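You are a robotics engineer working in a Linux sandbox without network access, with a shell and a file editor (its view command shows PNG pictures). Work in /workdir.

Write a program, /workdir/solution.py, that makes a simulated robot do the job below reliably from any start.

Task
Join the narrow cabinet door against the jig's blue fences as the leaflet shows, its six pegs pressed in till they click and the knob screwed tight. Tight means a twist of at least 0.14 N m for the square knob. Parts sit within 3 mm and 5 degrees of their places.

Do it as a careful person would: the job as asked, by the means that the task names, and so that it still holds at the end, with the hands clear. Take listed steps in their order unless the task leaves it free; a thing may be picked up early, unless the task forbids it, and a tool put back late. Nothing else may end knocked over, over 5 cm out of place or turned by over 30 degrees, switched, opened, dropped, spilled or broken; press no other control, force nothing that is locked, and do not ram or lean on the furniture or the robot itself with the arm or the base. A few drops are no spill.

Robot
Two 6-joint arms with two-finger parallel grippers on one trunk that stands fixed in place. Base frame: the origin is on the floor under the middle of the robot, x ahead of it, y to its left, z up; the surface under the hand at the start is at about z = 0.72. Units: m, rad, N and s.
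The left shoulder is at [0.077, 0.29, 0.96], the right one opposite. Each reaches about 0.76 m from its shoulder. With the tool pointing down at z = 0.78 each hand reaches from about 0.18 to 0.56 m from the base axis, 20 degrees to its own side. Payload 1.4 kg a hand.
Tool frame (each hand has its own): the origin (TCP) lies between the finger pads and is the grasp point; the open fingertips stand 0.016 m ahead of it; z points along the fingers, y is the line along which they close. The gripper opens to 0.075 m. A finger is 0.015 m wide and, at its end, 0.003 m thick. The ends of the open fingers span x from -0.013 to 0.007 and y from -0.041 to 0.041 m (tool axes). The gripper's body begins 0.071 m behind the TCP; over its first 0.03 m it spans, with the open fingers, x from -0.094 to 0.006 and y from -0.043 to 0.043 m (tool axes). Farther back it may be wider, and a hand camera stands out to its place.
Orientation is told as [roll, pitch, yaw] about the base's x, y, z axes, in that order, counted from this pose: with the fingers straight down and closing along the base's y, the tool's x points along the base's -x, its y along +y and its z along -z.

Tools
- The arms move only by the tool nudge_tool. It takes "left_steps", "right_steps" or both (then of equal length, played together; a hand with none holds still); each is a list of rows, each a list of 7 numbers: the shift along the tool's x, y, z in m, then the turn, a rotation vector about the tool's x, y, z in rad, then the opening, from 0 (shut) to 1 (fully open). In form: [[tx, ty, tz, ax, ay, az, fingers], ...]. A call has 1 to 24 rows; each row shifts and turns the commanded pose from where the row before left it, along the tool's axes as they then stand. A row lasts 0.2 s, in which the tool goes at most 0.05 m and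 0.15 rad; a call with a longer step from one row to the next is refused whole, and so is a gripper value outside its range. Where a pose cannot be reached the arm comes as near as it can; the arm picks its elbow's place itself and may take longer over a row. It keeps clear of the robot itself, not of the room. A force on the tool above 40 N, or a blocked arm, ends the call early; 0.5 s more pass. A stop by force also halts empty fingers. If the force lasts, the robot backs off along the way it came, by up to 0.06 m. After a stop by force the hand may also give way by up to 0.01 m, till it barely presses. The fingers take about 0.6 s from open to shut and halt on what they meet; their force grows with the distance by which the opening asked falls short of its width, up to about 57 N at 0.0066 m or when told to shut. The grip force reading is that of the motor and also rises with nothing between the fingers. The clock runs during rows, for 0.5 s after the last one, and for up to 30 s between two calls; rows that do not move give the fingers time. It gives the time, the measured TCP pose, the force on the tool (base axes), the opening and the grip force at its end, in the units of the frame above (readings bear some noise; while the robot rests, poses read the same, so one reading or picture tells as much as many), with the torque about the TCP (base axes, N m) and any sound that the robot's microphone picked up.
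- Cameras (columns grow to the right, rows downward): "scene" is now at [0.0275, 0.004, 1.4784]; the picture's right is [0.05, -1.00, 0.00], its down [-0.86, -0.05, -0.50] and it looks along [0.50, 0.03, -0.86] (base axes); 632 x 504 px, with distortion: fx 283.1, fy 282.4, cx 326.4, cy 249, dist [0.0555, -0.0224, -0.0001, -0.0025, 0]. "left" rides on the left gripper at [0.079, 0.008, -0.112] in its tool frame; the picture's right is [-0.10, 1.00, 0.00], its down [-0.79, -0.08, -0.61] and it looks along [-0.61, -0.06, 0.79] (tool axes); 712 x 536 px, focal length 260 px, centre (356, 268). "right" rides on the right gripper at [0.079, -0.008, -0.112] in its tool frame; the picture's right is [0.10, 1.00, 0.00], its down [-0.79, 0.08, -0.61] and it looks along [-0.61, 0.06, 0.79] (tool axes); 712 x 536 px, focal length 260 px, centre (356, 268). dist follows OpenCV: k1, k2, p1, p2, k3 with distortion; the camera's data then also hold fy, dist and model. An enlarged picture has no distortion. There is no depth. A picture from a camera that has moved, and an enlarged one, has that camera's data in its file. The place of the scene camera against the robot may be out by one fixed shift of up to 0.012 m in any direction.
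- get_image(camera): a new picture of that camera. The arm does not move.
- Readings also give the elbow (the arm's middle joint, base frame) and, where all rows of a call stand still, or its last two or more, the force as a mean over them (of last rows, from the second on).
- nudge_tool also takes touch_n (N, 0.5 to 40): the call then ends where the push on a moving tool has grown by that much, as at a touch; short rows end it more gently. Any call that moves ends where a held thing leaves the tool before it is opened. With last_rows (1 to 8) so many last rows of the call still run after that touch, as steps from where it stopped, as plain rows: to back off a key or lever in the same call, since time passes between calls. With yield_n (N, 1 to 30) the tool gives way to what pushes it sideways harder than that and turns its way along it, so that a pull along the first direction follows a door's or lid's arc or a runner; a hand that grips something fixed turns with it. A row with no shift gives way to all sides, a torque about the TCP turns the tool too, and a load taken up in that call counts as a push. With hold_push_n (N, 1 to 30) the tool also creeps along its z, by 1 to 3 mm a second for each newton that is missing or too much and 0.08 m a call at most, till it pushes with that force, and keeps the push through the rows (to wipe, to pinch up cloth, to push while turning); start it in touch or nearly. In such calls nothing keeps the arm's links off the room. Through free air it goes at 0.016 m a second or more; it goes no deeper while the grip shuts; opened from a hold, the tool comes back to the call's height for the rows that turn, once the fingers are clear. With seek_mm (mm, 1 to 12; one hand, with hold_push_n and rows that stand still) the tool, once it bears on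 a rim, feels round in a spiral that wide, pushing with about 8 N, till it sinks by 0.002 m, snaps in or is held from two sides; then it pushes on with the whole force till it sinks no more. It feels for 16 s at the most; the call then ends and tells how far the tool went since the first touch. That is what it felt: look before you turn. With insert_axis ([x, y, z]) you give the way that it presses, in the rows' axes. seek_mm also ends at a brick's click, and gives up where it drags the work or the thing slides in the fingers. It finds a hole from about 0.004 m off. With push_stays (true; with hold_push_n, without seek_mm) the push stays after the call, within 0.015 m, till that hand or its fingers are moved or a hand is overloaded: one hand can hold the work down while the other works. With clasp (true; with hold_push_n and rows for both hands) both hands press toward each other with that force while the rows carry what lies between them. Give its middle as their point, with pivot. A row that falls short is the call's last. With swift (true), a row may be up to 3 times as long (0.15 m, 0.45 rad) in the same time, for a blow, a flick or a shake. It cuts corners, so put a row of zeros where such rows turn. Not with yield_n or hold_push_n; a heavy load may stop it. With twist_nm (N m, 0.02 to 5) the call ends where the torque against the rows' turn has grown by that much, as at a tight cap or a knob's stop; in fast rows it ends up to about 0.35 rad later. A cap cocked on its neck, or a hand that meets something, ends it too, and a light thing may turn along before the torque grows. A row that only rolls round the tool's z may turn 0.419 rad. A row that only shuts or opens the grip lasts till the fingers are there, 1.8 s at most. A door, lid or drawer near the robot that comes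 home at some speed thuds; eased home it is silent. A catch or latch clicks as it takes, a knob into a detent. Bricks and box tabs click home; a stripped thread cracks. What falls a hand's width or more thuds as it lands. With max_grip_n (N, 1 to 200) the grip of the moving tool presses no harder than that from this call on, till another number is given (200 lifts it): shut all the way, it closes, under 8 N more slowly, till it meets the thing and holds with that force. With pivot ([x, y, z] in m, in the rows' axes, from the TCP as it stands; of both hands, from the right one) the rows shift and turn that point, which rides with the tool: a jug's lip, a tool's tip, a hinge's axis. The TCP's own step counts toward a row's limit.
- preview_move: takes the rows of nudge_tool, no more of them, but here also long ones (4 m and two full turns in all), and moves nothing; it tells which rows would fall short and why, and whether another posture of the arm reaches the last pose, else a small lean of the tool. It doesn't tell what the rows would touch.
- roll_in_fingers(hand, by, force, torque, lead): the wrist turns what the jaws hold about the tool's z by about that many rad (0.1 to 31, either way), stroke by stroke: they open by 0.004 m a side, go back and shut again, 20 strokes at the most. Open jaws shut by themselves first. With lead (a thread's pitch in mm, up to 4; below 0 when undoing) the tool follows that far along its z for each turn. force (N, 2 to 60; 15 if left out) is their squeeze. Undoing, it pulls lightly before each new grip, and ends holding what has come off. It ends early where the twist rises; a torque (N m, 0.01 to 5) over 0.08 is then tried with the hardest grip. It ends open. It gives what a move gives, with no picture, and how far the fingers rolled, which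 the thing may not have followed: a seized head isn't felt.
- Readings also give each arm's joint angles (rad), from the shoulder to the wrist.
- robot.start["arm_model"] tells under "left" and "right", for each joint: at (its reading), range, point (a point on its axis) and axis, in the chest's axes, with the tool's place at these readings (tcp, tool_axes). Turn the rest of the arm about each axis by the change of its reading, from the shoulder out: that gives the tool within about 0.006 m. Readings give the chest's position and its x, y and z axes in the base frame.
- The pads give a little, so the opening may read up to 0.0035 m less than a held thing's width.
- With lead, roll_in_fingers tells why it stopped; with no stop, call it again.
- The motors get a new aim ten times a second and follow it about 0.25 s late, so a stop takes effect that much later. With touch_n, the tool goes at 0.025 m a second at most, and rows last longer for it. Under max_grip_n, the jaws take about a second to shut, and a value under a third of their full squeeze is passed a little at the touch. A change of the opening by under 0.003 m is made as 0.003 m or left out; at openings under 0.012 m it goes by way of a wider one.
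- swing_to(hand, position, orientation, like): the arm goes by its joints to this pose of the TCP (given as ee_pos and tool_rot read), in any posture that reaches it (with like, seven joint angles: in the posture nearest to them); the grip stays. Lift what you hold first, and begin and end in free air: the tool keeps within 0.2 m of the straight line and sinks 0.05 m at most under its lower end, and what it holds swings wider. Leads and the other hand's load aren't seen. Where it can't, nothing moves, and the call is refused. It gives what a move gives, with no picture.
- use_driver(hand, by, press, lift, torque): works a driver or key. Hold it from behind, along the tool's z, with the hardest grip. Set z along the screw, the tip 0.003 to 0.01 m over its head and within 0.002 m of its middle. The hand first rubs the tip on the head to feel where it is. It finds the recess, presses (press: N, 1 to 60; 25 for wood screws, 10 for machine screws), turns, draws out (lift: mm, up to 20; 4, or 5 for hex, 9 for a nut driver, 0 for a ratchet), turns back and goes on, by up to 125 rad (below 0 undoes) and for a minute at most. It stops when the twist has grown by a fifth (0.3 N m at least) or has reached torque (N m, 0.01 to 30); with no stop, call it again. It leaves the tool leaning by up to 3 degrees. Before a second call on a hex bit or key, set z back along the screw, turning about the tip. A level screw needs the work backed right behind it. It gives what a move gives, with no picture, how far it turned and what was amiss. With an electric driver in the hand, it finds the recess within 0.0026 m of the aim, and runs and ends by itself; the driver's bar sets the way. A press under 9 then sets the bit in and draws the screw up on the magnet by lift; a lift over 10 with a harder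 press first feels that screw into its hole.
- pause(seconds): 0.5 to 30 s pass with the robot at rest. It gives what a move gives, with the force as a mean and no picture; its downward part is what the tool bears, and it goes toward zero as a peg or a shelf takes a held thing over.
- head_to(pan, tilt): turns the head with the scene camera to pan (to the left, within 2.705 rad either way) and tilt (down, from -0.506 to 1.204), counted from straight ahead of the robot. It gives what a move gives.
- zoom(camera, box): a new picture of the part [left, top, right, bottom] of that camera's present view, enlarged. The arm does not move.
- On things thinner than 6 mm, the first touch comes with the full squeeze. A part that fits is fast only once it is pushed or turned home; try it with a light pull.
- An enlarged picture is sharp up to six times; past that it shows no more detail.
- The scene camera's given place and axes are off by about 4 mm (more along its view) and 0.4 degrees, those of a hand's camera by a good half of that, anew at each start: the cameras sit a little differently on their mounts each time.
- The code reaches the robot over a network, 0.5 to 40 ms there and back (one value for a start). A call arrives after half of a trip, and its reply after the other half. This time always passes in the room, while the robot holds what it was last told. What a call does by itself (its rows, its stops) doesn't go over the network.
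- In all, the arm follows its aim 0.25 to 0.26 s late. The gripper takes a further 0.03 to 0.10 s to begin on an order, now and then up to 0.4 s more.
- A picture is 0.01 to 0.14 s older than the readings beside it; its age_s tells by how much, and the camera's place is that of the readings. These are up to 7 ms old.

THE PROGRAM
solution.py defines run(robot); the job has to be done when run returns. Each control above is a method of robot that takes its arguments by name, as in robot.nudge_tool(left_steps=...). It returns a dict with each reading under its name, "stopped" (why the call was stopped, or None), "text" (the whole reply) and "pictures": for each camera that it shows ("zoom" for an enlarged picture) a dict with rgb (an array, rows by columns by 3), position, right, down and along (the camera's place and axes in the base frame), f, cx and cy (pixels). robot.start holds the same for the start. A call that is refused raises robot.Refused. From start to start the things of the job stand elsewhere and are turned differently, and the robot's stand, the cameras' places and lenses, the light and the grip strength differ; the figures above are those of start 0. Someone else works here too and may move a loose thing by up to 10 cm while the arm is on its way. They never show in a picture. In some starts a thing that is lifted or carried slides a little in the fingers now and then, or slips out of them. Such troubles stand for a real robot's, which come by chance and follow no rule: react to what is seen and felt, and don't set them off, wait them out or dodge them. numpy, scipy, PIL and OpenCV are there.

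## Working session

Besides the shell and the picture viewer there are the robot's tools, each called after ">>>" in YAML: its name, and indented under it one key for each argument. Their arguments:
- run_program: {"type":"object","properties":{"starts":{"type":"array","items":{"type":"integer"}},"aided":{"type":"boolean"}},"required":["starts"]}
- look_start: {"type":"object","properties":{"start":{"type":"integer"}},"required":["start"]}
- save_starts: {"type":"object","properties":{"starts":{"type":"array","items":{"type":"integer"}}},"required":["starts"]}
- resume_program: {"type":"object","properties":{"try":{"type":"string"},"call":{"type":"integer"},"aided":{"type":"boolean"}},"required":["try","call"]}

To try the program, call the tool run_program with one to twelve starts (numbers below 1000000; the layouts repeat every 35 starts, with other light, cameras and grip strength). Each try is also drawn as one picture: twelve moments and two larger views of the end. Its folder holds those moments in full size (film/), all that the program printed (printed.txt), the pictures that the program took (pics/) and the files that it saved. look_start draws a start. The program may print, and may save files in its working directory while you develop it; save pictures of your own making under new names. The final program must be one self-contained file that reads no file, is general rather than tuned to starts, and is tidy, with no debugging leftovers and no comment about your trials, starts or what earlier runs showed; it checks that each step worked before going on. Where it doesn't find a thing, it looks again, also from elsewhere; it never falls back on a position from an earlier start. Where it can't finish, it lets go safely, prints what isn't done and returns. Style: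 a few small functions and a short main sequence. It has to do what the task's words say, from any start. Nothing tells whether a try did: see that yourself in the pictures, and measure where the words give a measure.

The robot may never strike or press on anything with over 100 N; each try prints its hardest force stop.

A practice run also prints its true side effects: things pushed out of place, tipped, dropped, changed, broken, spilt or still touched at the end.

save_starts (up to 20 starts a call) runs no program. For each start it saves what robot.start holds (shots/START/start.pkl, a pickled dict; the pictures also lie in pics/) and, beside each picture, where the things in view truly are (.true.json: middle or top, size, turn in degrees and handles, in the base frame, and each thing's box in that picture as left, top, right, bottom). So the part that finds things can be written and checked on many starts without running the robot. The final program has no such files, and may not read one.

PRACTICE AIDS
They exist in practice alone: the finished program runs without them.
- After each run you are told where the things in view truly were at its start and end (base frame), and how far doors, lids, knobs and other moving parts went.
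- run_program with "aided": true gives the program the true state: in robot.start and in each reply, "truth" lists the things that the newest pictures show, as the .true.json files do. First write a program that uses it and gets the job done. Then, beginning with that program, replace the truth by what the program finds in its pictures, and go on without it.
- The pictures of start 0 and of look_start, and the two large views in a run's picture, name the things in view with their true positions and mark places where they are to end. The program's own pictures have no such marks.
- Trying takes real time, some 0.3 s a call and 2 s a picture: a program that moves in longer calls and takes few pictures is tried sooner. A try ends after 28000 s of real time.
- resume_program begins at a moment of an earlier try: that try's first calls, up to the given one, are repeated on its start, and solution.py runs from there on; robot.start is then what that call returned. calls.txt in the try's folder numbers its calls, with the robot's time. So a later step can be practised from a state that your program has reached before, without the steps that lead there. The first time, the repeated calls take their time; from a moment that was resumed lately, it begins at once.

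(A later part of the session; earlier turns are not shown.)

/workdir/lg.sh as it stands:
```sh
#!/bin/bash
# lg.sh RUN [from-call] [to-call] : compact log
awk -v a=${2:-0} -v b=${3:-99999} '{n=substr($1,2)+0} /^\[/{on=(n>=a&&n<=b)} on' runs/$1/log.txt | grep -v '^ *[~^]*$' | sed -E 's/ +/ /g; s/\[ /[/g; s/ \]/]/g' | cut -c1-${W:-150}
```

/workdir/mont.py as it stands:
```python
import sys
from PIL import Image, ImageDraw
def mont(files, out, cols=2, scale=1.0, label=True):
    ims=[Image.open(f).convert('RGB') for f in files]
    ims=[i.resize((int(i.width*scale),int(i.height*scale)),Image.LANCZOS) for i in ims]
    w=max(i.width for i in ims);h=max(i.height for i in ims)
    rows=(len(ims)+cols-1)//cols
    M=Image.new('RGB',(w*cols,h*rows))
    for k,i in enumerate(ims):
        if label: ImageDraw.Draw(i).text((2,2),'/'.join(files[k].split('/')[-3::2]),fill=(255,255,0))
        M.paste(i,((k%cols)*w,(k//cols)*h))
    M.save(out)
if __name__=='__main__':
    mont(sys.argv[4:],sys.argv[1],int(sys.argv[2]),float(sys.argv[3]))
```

```bash
cd /workdir && W=200 ./lg.sh 050_start140 | grep -av " press" | sed -n '1,90p'
```

```text
[10] o1 found, missing [] [('panel', 0.73, 0), ('panel', 0.7, 0), ('knob', 0.69, 0)]
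[10] missing [] front 0.323 left 0.507 jig [0.63 0.28 0.72]
[13] o2 look left 0.84 arm [9. 1.8 -3.4 0.7 1.6 1.4]
[15] o3 look left 0.72 arm [0.8 -1. -0.7 -0.5 -0. 0.1]
[17] o4 look left 0.93 arm [1.4 3. 0.5 0.3 0.2 -0.1]
[19] o5 look left 0.87 arm [0.5 -0. -0.5 -0.2 -0. 0.1]
[24] o6 look right 0.94 arm [11. 0.7 -2.5 -2.3 -1.1 2.2]
[26] o7 look right 0.86 arm [2.6 -2.2 1.1 0.1 -0.3 -0.1]
[28] o8 look right 0.84 arm [0.9 -0.6 -0.9 -0.4 0.3 0.]
[30] o9 look right 0.88 arm [0.1 -0.7 0. -0. 0. -0.1]
[30] plan stile left 2.039 0.627
[35] o10 look left 0.77 arm [0.2 0.8 -1. -0. 0.3 0.1] stile 0.80 [4.7 -0.4 -0.]
[45] grasp left stile [0.42 0.11 0.72] tilt 30 miss [0.7 -0.9 -0.4 -0. 0.4 0.] [-0.5 1.5 0.]
[48] o11 hold stile 0.79 w41.9 [-0.8 0.3 -0.2 0. -0.8 -0.2]
[50] o12 hold stile 0.70 w41.9 [-0.6 0.5 -0.3 0. -0.8 -0.6]
[51] o13 look left 0.91 arm [-2.8 1.9 -1.6 0.1 0.5 0.]
[56] put left stile [0.58 0.11 0.73] miss [1.2 -0.6 -0.8 0. -0.3 -0.3] [0.6 0.3 7.7]
[61] o14 inspect stile 0.76 0.90 [-0.2 -0.1 0.1]
[61] offset stile -33.840 -7.024 -0.701
[63] o15 look left 0.81 arm [-0.1 -1. 1.1 0. -0. -0.3] stile 0.70 [0.4 -0.3 0.]
[72] beside left 22 [-4.81 -0.01 -0.31]
[75] pushed [-0.8 0.9 0.1 -0.1 0.6 0.3] [-4.9 0.9 4.4]
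[79] o16 inspect stile 0.76 0.89 [-0.2 0.1 -0.3]
[79] offset stile -0.394 -11.338 0.153
[82] o17 look right 0.65 arm [-2.2 2.7 -1.6 -0. 0.2 0.] stile 0.75 [0.2 -0. 0.1]
[83] beside right 28 [-1.13 -4.45 9.76]
[84] o18 look right 0.67 arm [0.7 -0.7 0.8 0. -0.1 -0.] stile 0.75 [-0.2 0. 0.]
[84] nudge stile right 12.838 5.551
[90] o19 inspect stile 0.76 0.89 [-0.2 -0. -0.2]
[90] offset stile -1.085 -2.817 0.032
[92] o20 look right 0.68 arm [-1.5 1.6 -0.4 -0. 0. 0.1] stile 0.73 [0. -0.1 0.]
[93] beside right 28 [-4.03 -3.72 8.65]
[94] o21 look right 0.70 arm [0.2 -0.5 1.5 0. -0.1 -0.1] stile 0.77 [-0.1 -0.2 0.1]
[94] nudge stile right 4.317 4.661
[100] o22 inspect stile 0.78 0.90 [-0.1 -0. -0.3]
[100] offset stile -0.999 -2.905 -0.007
[102] o23 look right 0.67 arm [-0.4 0.6 -0. 0. -0. 0.1] stile 0.73 [-0. -0.1 0.1]
[103] beside right 28 [-3.27 -4.37 9.29]
[104] o24 look right 0.69 arm [-0.2 -0.2 0.8 -0. -0. -0.] stile 0.78 [-0.1 -0.2 0.1]
[104] nudge stile right 4.405 4.920
[110] o25 inspect stile 0.79 0.90 [-0.2 -0.1 -0.2]
[110] offset stile -1.029 -2.783 0.013
[112] o26 look right 0.66 arm [0.6 1.2 0.7 0.1 -0.2 0.1] stile 0.75 [0.2 0.2 0.]
[113] beside right 28 [-0.75 -5.71 10.21]
[114] o27 look right 0.67 arm [-1. -0.1 -0.4 -0.1 0. 0.] stile 0.73 [-0. -0.1 0.1]
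[114] nudge stile right 4.283 6.357
[120] o28 inspect stile 0.79 0.90 [-0.2 -0. -0.2]
[120] offset stile -1.037 -2.790 0.023
[122] o29 look right 0.64 arm [-0.8 0.5 -0.5 -0.1 -0.1 0.1] stile 0.72 [0. 0.1 0.]
[123] beside right 28 [-1.56 -5.33 9.43]
[124] o30 look right 0.68 arm [-0. -0.1 0.5 0. -0. -0.] stile 0.74 [-0.1 0.1 0.]
[124] nudge stile right 4.290 5.836
[130] o31 inspect stile 0.80 0.90 [-0.2 -0.1 -0.2]
[130] offset stile -0.986 -2.793 -0.005
[132] o32 look right 0.65 arm [-0.9 0.8 -0.6 -0.1 0. 0.1] stile 0.73 [0. 0.1 0.]
[135] beside right 28 [-0.96 -5.57 7.66]
[136] o33 look right 0.71 arm [1.2 -0.4 2.2 0.1 -0.2 -0.1] stile 0.77 [-0.2 0.2 0.1]
[136] nudge stile right 4.293 6.512
[142] o34 inspect stile 0.79 0.90 [-0.2 -0.1 -0.2]
[142] offset stile -0.989 -2.744 -0.002
[144] o35 look right 0.64 arm [-0.6 0.5 -0.8 -0. -0. 0.1] stile 0.74 [-0. 0.2 0.]
[145] beside right 28 [-3.24 -5.34 9.01]
[146] o36 look right 0.68 arm [0.4 -0.4 0.9 0. -0. -0.] stile 0.77 [-0.1 0.1 0.1]
[146] nudge stile right 4.244 6.361
[152] o37 inspect stile 0.79 0.91 [-0.2 -0.1 -0.2]
[152] offset stile -0.989 -2.727 -0.003
[154] o38 look right 0.65 arm [-0.9 0.4 -0.2 -0. 0. 0.1] stile 0.74 [-0.1 -0. 0.]
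[155] beside right 28 [-2.32 -5.48 9.87]
[156] o39 look right 0.67 arm [0.2 -0.4 0.3 0. -0. -0.] stile 0.74 [-0.1 0.1 0.1]
[156] nudge stile right 4.227 6.037
[162] o40 inspect stile 0.78 0.90 [-0.2 -0. -0.2]
[162] offset stile -0.989 -2.696 -0.003
[164] o41 look right 0.62 arm [0. 0.3 -0.4 0. -0. 0.1] stile 0.72 [0. 0.1 0.]
[166] beside right 28 [-0.59 -6.47 7.44]
[167] o42 look right 0.67 arm [0.5 0.4 2.5 0.1 -0.2 -0.] stile 0.75 [-0.1 -0. 0.1]
[167] nudge stile right 4.196 6.438
[170] TROUBLE slide_home < join < go_on < attempt Trouble('the stile does not go home')
[178] fallen stile [(2.0, 0.99, 0), (1.74, 0.84, 43), (1.71, 0.85, 43)]
[178] o43 found, missing [] [('panel', 0.73, 0), ('panel', 0.7, 0), ('knob', 0.69, 0)]
[178] plan stile left 3.400 0.830
[180] o44 look left 0.94 arm [1. -0.5 -0.9 -0.2 -0.4 -0.1] stile 1.00 [0.2 -1.6 0.1]
[186] grasp left stile [0.35 0.08 0.72] tilt -20 miss [-0.1 -0.2 -0.9 0.3 0.4 -0.1] [-0.7 2.1 0.6]
[189] o45 hold stile 1.00 w41.9 [-1.5 0.1 -0.2 -0. 0.1 -0.]
[193] o46 hold stile 0.92 w41.9 [-0.3 -0.1 -0. -0. 0.2 -0.]
[194] o47 look left 0.98 arm [-1.3 -0.1 0.6 0.2 0.1 -0.1]
[198] put left stile [0.54 0.11 0.73] miss [-1.4 0.1 -0.8 -0.2 0.6 0.1] [-2.7 1.5 4.]
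[203] o48 inspect stile 0.97 0.82 [-0.1 0. -0.3]
[203] offset stile -76.716 -4.400 0.090
[205] o49 look left 0.87 arm [-0.4 0.1 0.6 0. 0.1 -0.1] stile 0.97 [0.1 -0.4 0.]
[212] beside left 22 [-4.29 -0.47 -0.35]
```

```bash
cd /workdir/runs/050_start140 && python ../../mont.py /workdir/tmp/a.png 2 1.0 o010_look.jpg o014_inspect.jpg o019_inspect.jpg o018_look.jpg; ls o001* o043*
```

```text
o001_found.jpg
o043_found.jpg
```

View /workdir/tmp/a.png

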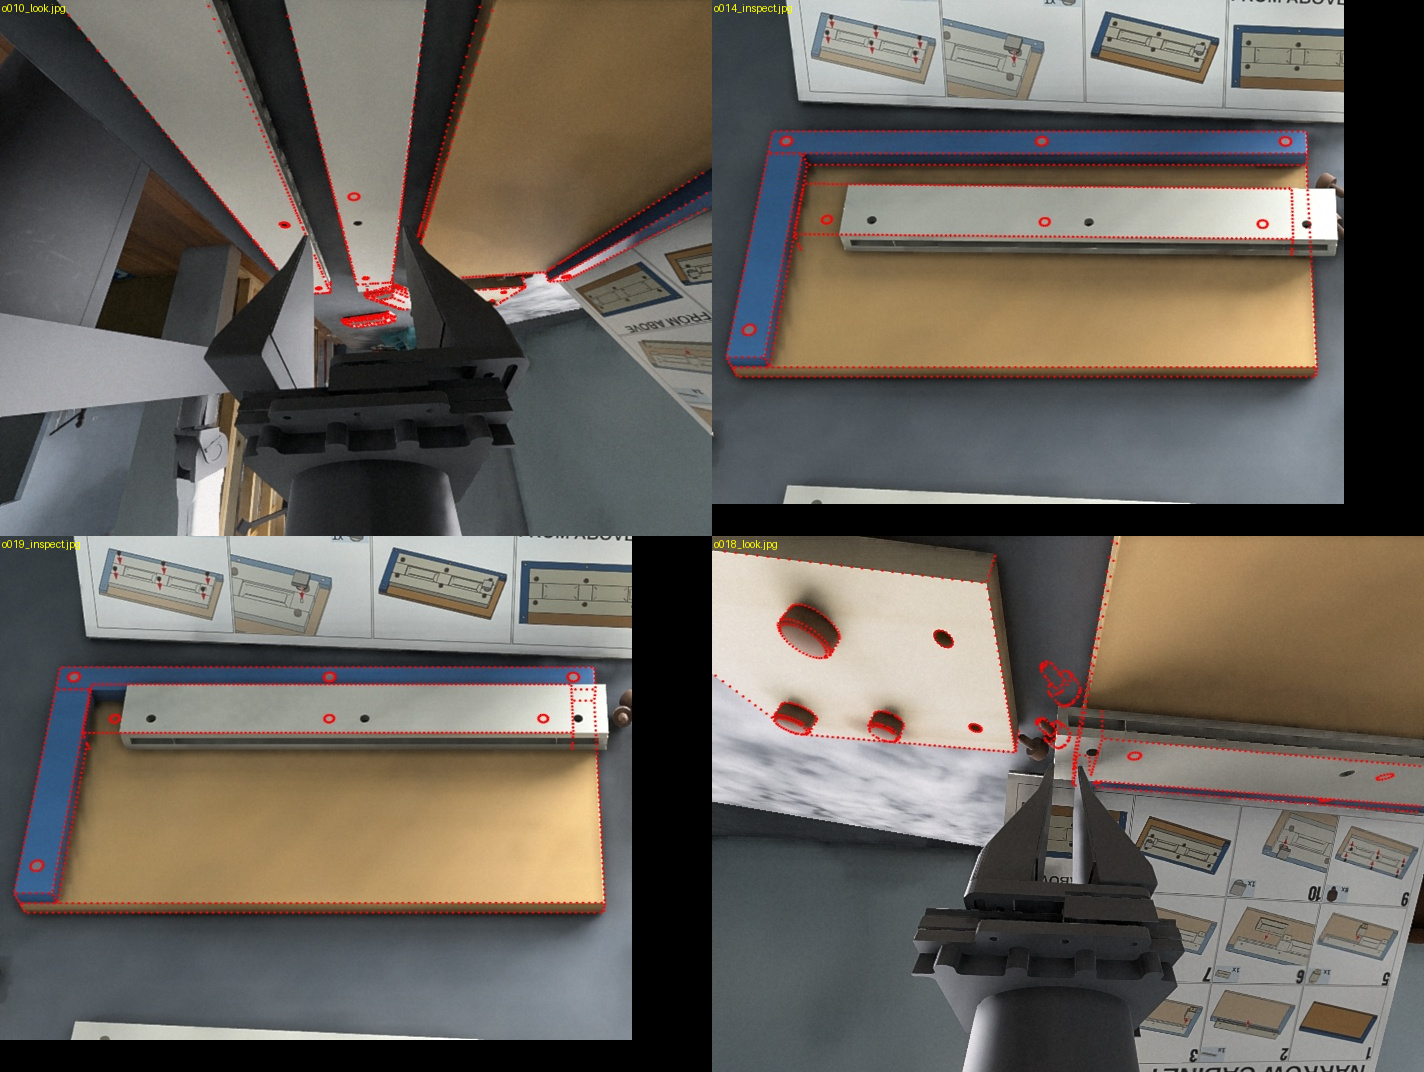

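View /workdir/runs/050_start140/o001_found.jpg

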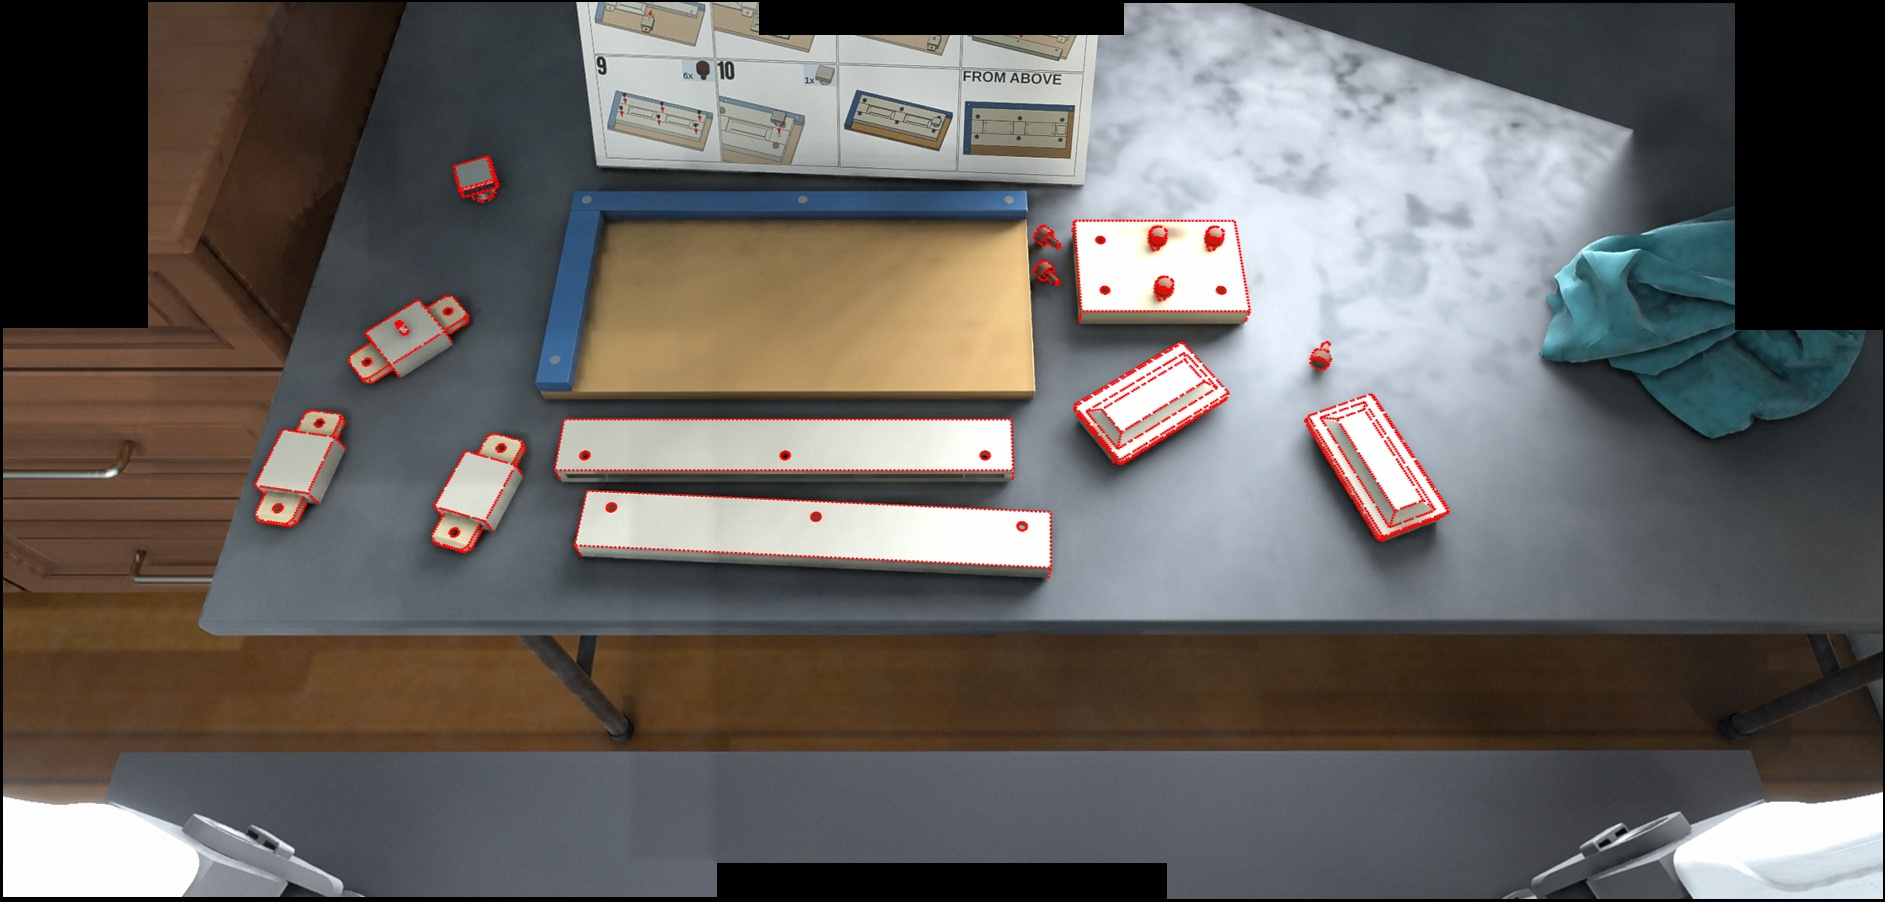

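```bash
cd /workdir && W=200 ./lg.sh 050_start162 85 350 | grep -av " press" | sed -n '1,110p'
```

```text
[90] o19 inspect stile 0.99 0.98 [-0.2 0.1 0.3]
[90] offset stile -0.752 -0.881 0.031
[90] DONE 0 139
[90] plan rail left 4.630 0.608
[92] o20 look left 0.91 arm [1.3 -0. 0.9 -0.2 -0.1 -0.] rail 0.92 [0.1 -0.1 0.]
[99] grasp left rail [0.37 0.24 0.72] tilt 10 miss [-0.5 -0. -0.1 0.2 0.8 -0.] [-0.8 0.4 0.7]
[102] o21 hold rail 0.88 w39.3 [0.1 0. 0.6 0.1 0.1 -0.1]
[104] o22 hold rail 0.88 w39.3 [-0. -0. 0. 0. 0.1 -0.]
[105] o23 look left 0.92 arm [0.4 -0.5 0.4 0.1 0.2 0.]
[111] put left rail [0.53 0.14 0.73] miss [1.3 -0.8 -1.4 0.2 0.2 -0.1] [-0.6 1.8 4.]
[116] o24 inspect rail 0.89 0.96 [-0.2 0.1 0.3]
[116] offset rail -26.976 -11.819 -0.118
[119] o25 look left 0.75 arm [0.2 -0.9 0.5 -0.1 0. -0.] rail 0.09 [0.2 -0. -0.1]
[119] TROUBLE find_again < come_beside < nudge_aside < slide_home < join < go_on < attempt Trouble('the rail is not where it was')
[127] fallen rail [(1.92, 0.91, 0), (1.92, 0.91, 0), (1.92, 0.91, 0)]
[127] o26 found, missing [] [('knob rail', 0.86, 0), ('panel', 0.77, 0), ('panel', 0.7, 0), ('knob', 0.73, 0)]
[127] plan rail left 6.252 0.644
[129] o27 look left 0.88 arm [1. -0.4 -0.3 -0. -0.1 0.] rail 0.92 [-0.1 -0.6 0.1]
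[137] grasp left rail [0.38 0.32 0.72] tilt 0 miss [0.6 -0.6 0.6 -0.2 0.5 -0.1] [-1.8 1. 0.8]
[140] o28 hold rail 0.87 w39.2 [-0.8 0.1 0.9 0.1 -0.1 -0.1]
[142] o29 hold rail 0.91 w39.2 [-0. 0. 0.2 0. -0.2 0.]
[143] o30 look left 0.89 arm [0.4 0.7 0.6 -0. 0.2 0.1]
[147] put left rail [0.5 0.14 0.73] miss [2. -1.2 -0.9 0.2 -0.1 -0.] [0.7 -0.3 4.1]
[152] o31 inspect rail 0.86 0.95 [-0.2 0.1 0.2]
[152] offset rail -53.496 -12.164 -0.140
[152] TROUBLE easiest < come_beside < nudge_aside < slide_home < join < go_on < attempt Trouble('no hand gets there')
[158] fallen rail [(1.89, 0.88, 0), (1.89, 0.88, 0), (1.89, 0.88, 0)]
[158] o32 found, missing [] [('knob rail', 0.86, 0), ('panel', 0.77, 0), ('panel', 0.7, 0), ('knob', 0.73, 0)]
[159] o33 inspect rail 0.88 0.95 [-0.1 0.1 0.2]
[159] offset rail -53.414 -12.179 -0.126
[159] TROUBLE easiest < come_beside < nudge_aside < slide_home < join < go_on < attempt Trouble('no hand gets there')
[165] plan rail left 8.739 7.265
[167] o34 look left 0.90 arm [-0.2 -0.5 0. 0. -0.1 0.1] rail 0.94 [0.1 0.3 -0.]
[179] grasp left rail [0.51 0.09 0.73] tilt 30 miss [-0.8 0.3 -0.7 -0. 0.6 0.2] [-0.1 0.1 -0.1]
[182] o35 hold rail 0.91 w44.9 [-0.8 0.2 1. 0. 0.1 -0.]
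[184] o36 hold rail 0.90 w44.9 [-0.1 -0. 0.2 -0. -0.2 -0.]
[185] o37 look left 0.88 arm [0.7 1.2 -0.3 -0. -0.1 0.1]
[186] > stopped in row 4 (left hand): the force on the tool changed by as much as was asked; the commanded pose now lies on the row's line, as far along as the tool got
[187] TROUBLE lower < put_down < join < go_on < attempt Trouble('the hand met something on its way down')
[189] o38 hold rail 0.94 w44.9 [-0.2 -0.2 -1. 0.7 0.4 -0.4]
[190] o39 look left 0.90 arm [-0.5 0.3 -0. 0.1 -0. 0.]
[196] put left rail [0.51 0.09 0.73] miss [1.5 -0.8 -1.5 0.1 0.5 0.3] [-1.8 1.1 4.2]
[206] fallen rail [(1.92, 0.9, 0), (1.91, 0.89, 0), (1.91, 0.89, 0)]
[206] fallen rail [(1.89, 0.87, 0), (1.89, 0.87, 0), (1.89, 0.87, 0)]
[206] o40 found, missing [] [('knob rail', 0.86, 0), ('panel', 0.77, 0), ('panel', 0.7, 0), ('knob', 0.73, 0)]
[207] o41 inspect rail 0.87 0.95 [-0.1 0.1 0.2]
[207] offset rail -53.373 -12.257 -0.156
[207] TROUBLE easiest < come_beside < nudge_aside < slide_home < join < go_on < attempt Trouble('no hand gets there')
[213] fallen rail [(1.89, 0.88, 0), (1.89, 0.88, 0), (1.89, 0.88, 0)]
[213] o42 found, missing [] [('knob rail', 0.86, 0), ('panel', 0.77, 0), ('panel', 0.7, 0), ('knob', 0.73, 0)]
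[214] o43 inspect rail 0.87 0.95 [-0.1 0.1 0.2]
[214] offset rail -53.357 -12.259 -0.169
[214] TROUBLE easiest < come_beside < nudge_aside < slide_home < join < go_on < attempt Trouble('no hand gets there')
[220] plan rail left 12.047 8.478
[222] o44 look left 0.98 arm [-0.9 -2.1 0.9 -0.3 0.2 -0.3] rail 0.95 [0.3 0.2 0.]
[232] grasp left rail [0.51 0.09 0.73] tilt -28 miss [0.9 -0.2 0.2 0.2 -0.2 0.1] [0.2 0.2 1.]
[235] o45 hold rail 0.98 w45.1 [-0.3 0. 0.7 0. -0.1 0.2]
[237] o46 hold rail 0.97 w45.1 [0. 0. 0. 0.1 0. 0.]
[238] o47 look left 0.91 arm [0.4 0. 0.2 -0.2 0.1 0.]
[239] put left rail [0.5 0.14 0.73] miss [0.1 -5. 15.8 -2.1 0.3 -0.3] [-2.1 3.5 8.9]
[244] o48 inspect rail 0.75 0.92 [-0.1 0.1 0.2]
[244] offset rail -41.476 -11.758 -0.100
[247] o49 look left 0.75 arm [-0.3 -1.5 0.6 -0.1 0. -0.1] rail 0.17 [0.1 -0.1 -0.1]
[247] TROUBLE find_again < come_beside < nudge_aside < slide_home < join < go_on < attempt Trouble('the rail is not where it was')
[255] fallen rail [(1.84, 0.91, 40), (1.84, 0.91, 40), (1.84, 0.91, 40)]
[255] fallen rail [(1.33, 0.61, 4), (1.33, 0.61, 4), (1.32, 0.58, 4)]
[255] o50 found, missing [] [('knob rail', 0.86, 0), ('panel', 0.77, 0), ('panel', 0.7, 0), ('knob', 0.73, 0), ('rail', 0.91, 40), ('rail', 0.61, 4)]
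[255] plan rail right 24.421 6.067
[258] o51 look right 0.81 arm [-2. 1.3 0.4 0. -0. 0.3] rail 0.48 [-1. 0.5 0.5]
[258] TROUBLE find_again < pick < fetch < join < go_on < attempt Trouble('the rail is not where it was')
[266] fallen rail [(1.34, 0.59, 4), (1.33, 0.57, 4), (1.33, 0.58, 4)]
[266] o52 found, missing [] [('knob rail', 0.86, 0), ('panel', 0.77, 0), ('panel', 0.7, 0), ('knob', 0.73, 0), ('rail', 0.91, 40), ('rail', 0.59, 4)]
[266] plan rail left 22.733 3.190
[268] o53 look left 0.86 arm [-0.4 0.2 0.5 -0.1 -0.1 0.1] rail 0.53 [-0.7 2.7 -0.9]
[274] grasp left rail [0.48 0.14 0.77] tilt 42 miss [-0.1 0.1 -0. 0.1 0.5 -0.] [-0.9 1.8 0.9]
[276] TROUBLE lose < check_hold < pick < fetch < join < go_on < attempt Trouble('the rail has slipped out of the fingers')
[284] plan rail left 12.028 10.862
[286] o54 look left 0.92 arm [0.2 -0.7 0. -0.2 0.1 -0.] rail 0.97 [-0.1 -0.2 0.4]
[291] grasp left rail [0.5 0.12 0.74] tilt 10 miss [-0.1 -0.2 0.9 0.1 0.2 -0.1] [0.1 -0.2 1.3]
[294] o55 hold rail 0.95 w45.1 [-0.2 -0. 0.7 0.1 1.6 -0.4]
[296] o56 hold rail 0.95 w45.1 [0.1 0. 0.2 0. 0.5 0.]
[297] o57 look left 0.86 arm [0.2 0.3 0.5 -0.2 0.1 0.1]
[298] put left rail [0.53 0.14 0.73] miss [-2.5 -4.3 15.6 -2.1 0.4 0.1] [-3.1 4. 11.4]
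[303] o58 inspect rail 0.43 0.87 [-0.2 0.1 0.2]
[303] TROUBLE inspect < slide_home < join < go_on < attempt Trouble('the rail is not where it should be')
[309] fallen rail [(1.87, 0.93, 19), (1.87, 0.93, 19), (1.87, 0.93, 19)]
[309] fallen rail [(1.31, 0.55, 20), (1.3, 0.55, 20), (1.3, 0.55, 20)]
[309] o59 found, missing [] [('knob rail', 0.86, 0), ('panel', 0.77, 0), ('panel', 0.7, 0), ('knob', 0.73, 0), ('rail', 0.93, 19), ('rail', 0.55, 20)]
[309] plan rail left 23.320 13.435
[311] o60 look left 0.72 arm [-0. -0.7 0.5 -0.2 -0.1 -0.] rail 0.88 [0.1 -2. 0.9]
[320] grasp left rail [0.53 0.14 0.75] tilt 40 miss [0.2 -0.1 -0.5 0.4 0.7 -0.1] [-0.7 0.4 0.3]
[323] o61 hold rail 0.90 w39.2 [0.9 -0. -3.7 0.4 0.3 0.2]
[323] TROUBLE travel < put_down < join < go_on < attempt Trouble('there is no free way')
[325] o62 hold rail 0.89 w39.2 [0.1 -0. -0.1 0. 0. -0.]
[326] o63 look left 0.77 arm [0.3 0.5 0. 0. 0. 0.2]
[333] put left rail [0.53 0.14 0.75] miss [0.8 -0.2 0.2 0.5 0.4 -0.] [-4. 1.1 3.1]
[343] fallen rail [(1.86, 0.89, 20), (1.86, 0.89, 20), (1.86, 0.89, 20)]
[343] fallen rail [(1.31, 0.58, 18), (1.3, 0.57, 18), (1.3, 0.57, 18)]
[343] o64 found, missing [] [('knob rail', 0.86, 0), ('panel', 0.77, 0), ('panel', 0.7, 0), ('knob', 0.73, 0), ('rail', 0.89, 20), ('rail', 0.58, 18)]
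[343] plan rail right 26.471 5.799
[346] o65 look right 0.74 arm [-2. -0.5 -0.1 -0. 0.1 0.1] rail 0.43 [1.6 2.7 0.8]
[346] TROUBLE find_again < pick < fetch < join < go_on < attempt Trouble('the rail is not where it was')
[346] Traceback (most recent call last):
 File "solution.py", line 2428, in run
 stages(b,t0)
 File "solution.py", line 2407, in stages
 attempt(b,go_on); k=len(b.joined); log('DONE',k-1,round(time.time()-t0))
 File "solution.py", line 2309, in attempt
 raise Trouble(reason)
<run_path>.Trouble: the rail is not where it was
```

```bash
cd /workdir && ls && wc -l src/* && cat src/00_head* src/10_shapes*
```

```text
build.py
dev.py
dims.py
dims2.py
dump.py
ed.py
exp
holds.pkl
kin.py
layouts.pkl
layouts_old.pkl
lg.sh
lib0.py
lint.py
mk_holds.py
mk_layouts.py
mk_real.py
mont.py
par.sh
pics
runs
shots
sim.py
sim2.sh
sm.sh
solution.py
src
src_ctx10
src_ctx11
src_ctx12
src_ctx13a
src_ctx13b
src_ctx7
start0
t2.py
t_all.py
t_door.py
t_edge.py
t_f.py
t_f2.py
t_f3.py
t_fall.py
t_find.py
t_fine.py
t_fine2.py
t_fine3.py
t_fine4.py
t_fing.py
t_fing2.py
t_fing3.py
t_g.py
t_hold.py
t_ik.py
t_ik2.py
t_ins.py
t_k.py
t_knob.py
t_m.py
t_model.py
t_panel.py
t_park.py
t_peg.py
t_pegs.py
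t_pegs2.py
t_pg.py
t_pg2.py
t_r.py
t_rec.py
t_rise.py
t_self.py
t_stat.py
t_v.py
t_v2.py
t_v3.py
t_v4.py
t_views.py
tmp
why.py
    95 src/00_head.py
   139 src/10_shapes.py
   212 src/20_fit.py
   344 src/30_find.py
   323 src/40_arm.py
   341 src/50_bench.py
   463 src/60_carry.py
   158 src/70_frame.py
    97 src/80_pegs.py
    82 src/85_knob.py
    57 src/89_work.py
    16 src/90_main.py
  2327 total
"""Join the narrow cabinet door on its jig: frame, six pegs, knob.

The head camera finds the things; the hand cameras, matched against edge models of the things, tell where the
soft arms truly are.  Lengths are in m and angles in rad, except in the shapes, which are given in mm.
"""
import contextlib
import functools
import itertools
from collections import Counter, namedtuple

import cv2
import numpy as np
from scipy.linalg import block_diag
from scipy.ndimage import maximum_filter
from scipy.spatial import ConvexHull
from scipy.spatial.transform import Rotation

TABLE = 0.72
BOARD = TABLE + 0.012
DOOR_TOP = BOARD + 0.019
UP = np.array([0.0, 0.0, 1.0])
FINGERS_DOWN = np.diag([-1.0, 1.0, -1.0])
RANDOM = np.random.default_rng(0)
DEG = np.pi / 180


class Trouble(Exception):
    """A step did not work out."""


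# ---------------------------------------------------------------- poses

def turn(vector):
    """The matrix of a rotation vector; like the other functions here, it takes one or many."""
    vector = np.asarray(vector, float)
    return Rotation.from_rotvec(vector.reshape(-1, 3)).as_matrix().reshape(*vector.shape, 3)


def pose(place=(0, 0, 0), axes=np.eye(3)):
    T = np.zeros((*np.broadcast_shapes(np.shape(place)[:-1], np.shape(axes)[:-2]), 4, 4))
    T[..., :3, :3], T[..., :3, 3], T[..., 3, 3] = axes, place, 1
    return T


def flat(x, y, z=0.0, yaw=0.0):
    return pose((x, y, z), turn((0, 0, yaw)))


def on_side(height, angle=np.pi / 2):
    return pose((0, 0, height), turn((0, -angle, 0)))


def inverse(T):
    return np.linalg.inv(T)


def apply(T, points):
    origin = T[:3, 3] if T.ndim == 2 else T[..., None, :3, 3]
    return np.asarray(points, float) @ T[..., :3, :3].swapaxes(-1, -2) + origin


def shifted(T, by):
    return pose(T[..., :3, 3] + by, T[..., :3, :3])


def twisted(T, twist):
    """T shifted by twist[:3] and turned about its own origin by twist[3:], both in the outer axes."""
    return pose(T[..., :3, 3] + twist[..., :3], turn(twist[..., 3:]) @ T[..., :3, :3])


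def twist_to(start, end):
    change = end[..., :3, :3] @ start[..., :3, :3].swapaxes(-1, -2)
    vector = Rotation.from_matrix(change.reshape(-1, 3, 3)).as_rotvec().reshape(change.shape[:-1])
    return np.concatenate([end[..., :3, 3] - start[..., :3, 3], vector], -1)


def heading(T):
    return np.arctan2(T[..., 1, 0], T[..., 0, 0])


def lies_flat(T):
    return T[2, 2] > 0.9995


def wrap(angle, period=2 * np.pi):
    return (angle + period / 2) % period - period / 2


def norm(v):
    return np.linalg.norm(v, axis=-1)


def tool_axes(yaw, tilt, roll=0.0):
    """Fingers down, rolled about themselves, pointed ahead by tilt (the camera sinks) and turned to yaw."""
    return turn((0, 0, yaw)) @ turn((0, -tilt, 0)) @ turn((0, 0, roll)) @ FINGERS_DOWN

# ---------------------------------------------------------------- shapes

def box(x0, x1, y0, y1, z0, z1):
    return np.array(list(itertools.product((x0, x1), (y0, y1), (z0, z1))), float)


def slab(half_x, half_y, z0, z1):
    return box(-half_x, half_x, -half_y, half_y, z0, z1)


def ring(radius, z, x=0.0, y=0.0, corners=16):
    a = np.linspace(0, 2 * np.pi, corners + 1)
    return np.c_[x + radius * np.cos(a), y + radius * np.sin(a), np.full(len(a), z)]


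def lathe(*profile):
    return np.vstack([ring(radius, z, corners=20)[1:] for radius, z in profile])


class Shape:
    """Convex solids and lines drawn on them, with points along every edge that a picture may show."""

    def __init__(self, solids, lines=(), holes=(), step=2.0, floor=-np.inf):
        self.planes, self.holes, edges = [], np.reshape(holes, (-1, 3)) / 1000, []
        for corners in solids:
            hull = ConvexHull(corners)
            self.planes.append(np.unique(hull.equations.round(5), axis=0) * (1, 1, 1, 0.001))
            faces = hull.equations[:, :3]
            for i, k in itertools.product(range(len(faces)), range(3)):
                j = hull.neighbors[i, k]
                if j > i and faces[i] @ faces[j] < 0.9995:
                    edges.append((*corners[np.delete(hull.simplices[i], k)], faces[i], faces[j]))
        for line in [*lines, *(ring(3.3, z, x, y) for x, y, z in holes)]:
            edges += [(a, b, UP, -UP) for a, b in zip(line, line[1:])]
        samples = []
        for a, b, one, other in edges:
            count, tangent = max(1, round(norm(b - a) / step)), (b - a) / norm(b - a)
            samples += [((a + (b - a) * (k + 0.5) / count) / 1000, tangent, one, other) for k in range(count)]
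        samples = np.array(samples)
        self.skin = samples[np.unique((samples[:, 0] * 500 / step).round(), axis=0, return_index=True)[1], 0]
        self.points, self.tangents, self.one, self.other = samples[samples[:, 0, 2] > floor].transpose(1, 0, 2)
        self.gaps = step / 1000 / (np.arange(len(self.points)) * 0.618034 % 1 + 0.001)
        self.creases = (self.one * self.other).sum(1) < 0.85
        self.solids = [corners / 1000 for corners in solids]
        self.radius = norm(self.points).max()
        corners = np.vstack([self.points, *self.solids])
        self.bounds = corners.min(0), corners.max(0)

    def outline(self, eye):
        """Which points lie on a crease or on the silhouette, seen from the eye."""
        rays = eye - self.points
        one, other = (rays * self.one).sum(1) > 0, (rays * self.other).sum(1) > 0
        return (one != other) | (self.creases & one)

    def hides(self, points, eye):
        hidden = np.zeros(len(points), bool)
        for planes in self.planes:
            near = points @ planes[:, :3].T + planes[:, 3] + 2e-4
            rise = planes[:, :3] @ eye + planes[:, 3] + 2e-4 - near
            t = -near / np.where(np.abs(rise) < 1e-12, 1e-12, rise)
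            hidden |= np.where(rise < 0, t, 0).max(1).clip(0) < np.where(rise >= 0, t, 1).min(1).clip(max=1)
        return hidden

    def distance(self, points):
        """A lower bound on how far the points are from the shape; below zero inside."""
        return np.min([(points @ planes[:, :3].T + planes[:, 3]).max(-1) for planes in self.planes], 0)


RAIL_SOLIDS = [slab(23, 20, 0, 19), np.vstack([slab(41.5, 14, 6.2, 12.8), slab(45.2, 10.4, 7.6, 11.4)])]
RAIL_HOLES = [ring(3.3, 12.8, x) for x in (-35, 35)]
KNOB_HEAD = np.vstack([slab(14.9, 13.7, 16.8, 23.9), slab(13.7, 14.9, 16.8, 23.9), slab(13.7, 13.7, 15.6, 25.1)])
HOLDER_HOLES = [(x, y, 18) for x in (-25, 25) for y in (-46, 0, 46)]
LEANING = pose(axes=turn((0, 27 * DEG, 0)))
LEAFLET_LINES = [apply(LEANING, [(0, y, 10), (0, y, 271)]) for y in range(-200, 201, 100)] + [
    apply(LEANING, [(0, -200, z), (0, 200, z)]) for z in (10, 97, 184)]
SHAPES = {
    "leaflet": Shape([apply(LEANING, box(0, 1, -211, 211, 0, 297))], LEAFLET_LINES, step=8),
    "jig": Shape([box(-165, 20, -350, 24, 0, 12), box(0, 20, -350, 24, 12, 24.3), box(-165, 0, 0, 24, 12, 24.3)],
                 [ring(4, 24.3, x, y) for x, y in ((11, 13), (11, -165), (11, -335), (-144.5, 13))], step=4),
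    "stile": Shape([slab(21, 165, 0, 19)], holes=[(-9, y, 19) for y in (-145, 0, 145)], step=3, floor=0),
    "rail": Shape(RAIL_SOLIDS, RAIL_HOLES, floor=0),
    "knob rail": Shape(RAIL_SOLIDS + [lathe((2.4, 19), (2.4, 29.8), (1.4, 31.2))], RAIL_HOLES, floor=0),
    "panel": Shape([slab(22.5, 52, 0, 9), np.vstack([slab(27, 52, 6.3, 12.7), slab(29, 50, 7.8, 11.3)]),
                    np.vstack([slab(19, 47.6, 12.7, 12.7), slab(11.6, 39.7, 18.7, 19)])], floor=0),
    "knob": Shape([KNOB_HEAD, lathe((10.1, 0), (10.1, 2.1), (5.7, 5.3)), lathe((5.7, 5.3), (5.7, 15.6))], step=1.5),
    "holder": Shape([slab(45, 66, 0, 18)], holes=HOLDER_HOLES, step=3, floor=0),
    "peg": Shape([lathe((7, -5), (7, 3.3), (6.2, 4.4), (3, 5)), lathe((1.7, -17), (3, -14.6), (3, -5))], step=1),
}


class Thing:
    """Something with a shape and a pose; `match` tells how well a picture showed it, `home` where it was joined."""

    def __init__(self, kind, T, shape=None):
        self.kind, self.pose, self.shape = kind, T, shape or SHAPES[kind]
        self.match, self.home = 0.0, None

    @property
    def place(self):
        return self.pose[:3, 3]


def clearance(poses, points, room, things):
    """For each pose, the least gap between the points that ride on it and the things; up to 3 cm."""
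    gaps = np.full(len(poses), 0.03)
    for thing in things:
        relative = inverse(thing.pose) @ poses
        near = np.flatnonzero(thing.shape.distance(relative[:, :3, 3]) < norm(points).max() + 0.06)
        spots = apply(relative[near], points)
        rooms = np.broadcast_to(room, spots.shape[:2])
        low, high = thing.shape.bounds
        rows, columns = np.nonzero(np.maximum(low - spots, spots - high).max(-1) - rooms < 0.03)
        np.minimum.at(gaps, near[rows], thing.shape.distance(spots[rows, columns]) - rooms[rows, columns])
    return gaps


def block(kind, *bounds):
    return Thing(kind, np.eye(4), Shape([box(*np.multiply(bounds, 1000))], step=500))


TABLE_TOP = block("table", -1, 2, -2, 2, 0, TABLE)
FINGER = Shape([np.vstack([box(-6, 6.5, -0.5, 3.8, 16.5, 16.5), box(-24, 7, -0.5, 7, -6, -6)]),
                np.vstack([box(-24, 7, -0.5, 7, -6, -6), box(-75, 8, -0.5, 30, -62, -62)])])
TIP_OUTLINE = np.array([(6.1, 43.3, -6), (5.5, 40.7, 14.6), (5.5, 39.6, 16), (5.5, 37.5, 14.9), (-5.2, 37.5, 14.5),
                        (-23.2, 37.5, -6)])
OPEN_TIPS = Shape([], [TIP_OUTLINE, TIP_OUTLINE * (1, -1, 1)], step=0.6)
TRUNK = Thing("trunk", np.eye(4), Shape([box(-100, 152, -500, 500, 900, 930)], step=100))
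LEAFLET_STAND = Shape([np.array([(x, y, z) for x, z in ((0, 0), (135, 265), (200, 0)) for y in (-211.0, 211.0)])],
                      step=100)
PALM = Shape([box(-96, 9, -62, 62, -200, -56)])


def gripper_things(tool, width):
    """The fingers and the palm, as things that hide others."""
    mirror = np.diag([1.0, -1, 1, 1])
    return [Thing("palm", tool, PALM)] + [Thing("finger", tool @ side @ pose((0, width / 2, 0)), FINGER)
                                          for side in (np.eye(4), mirror)]
```

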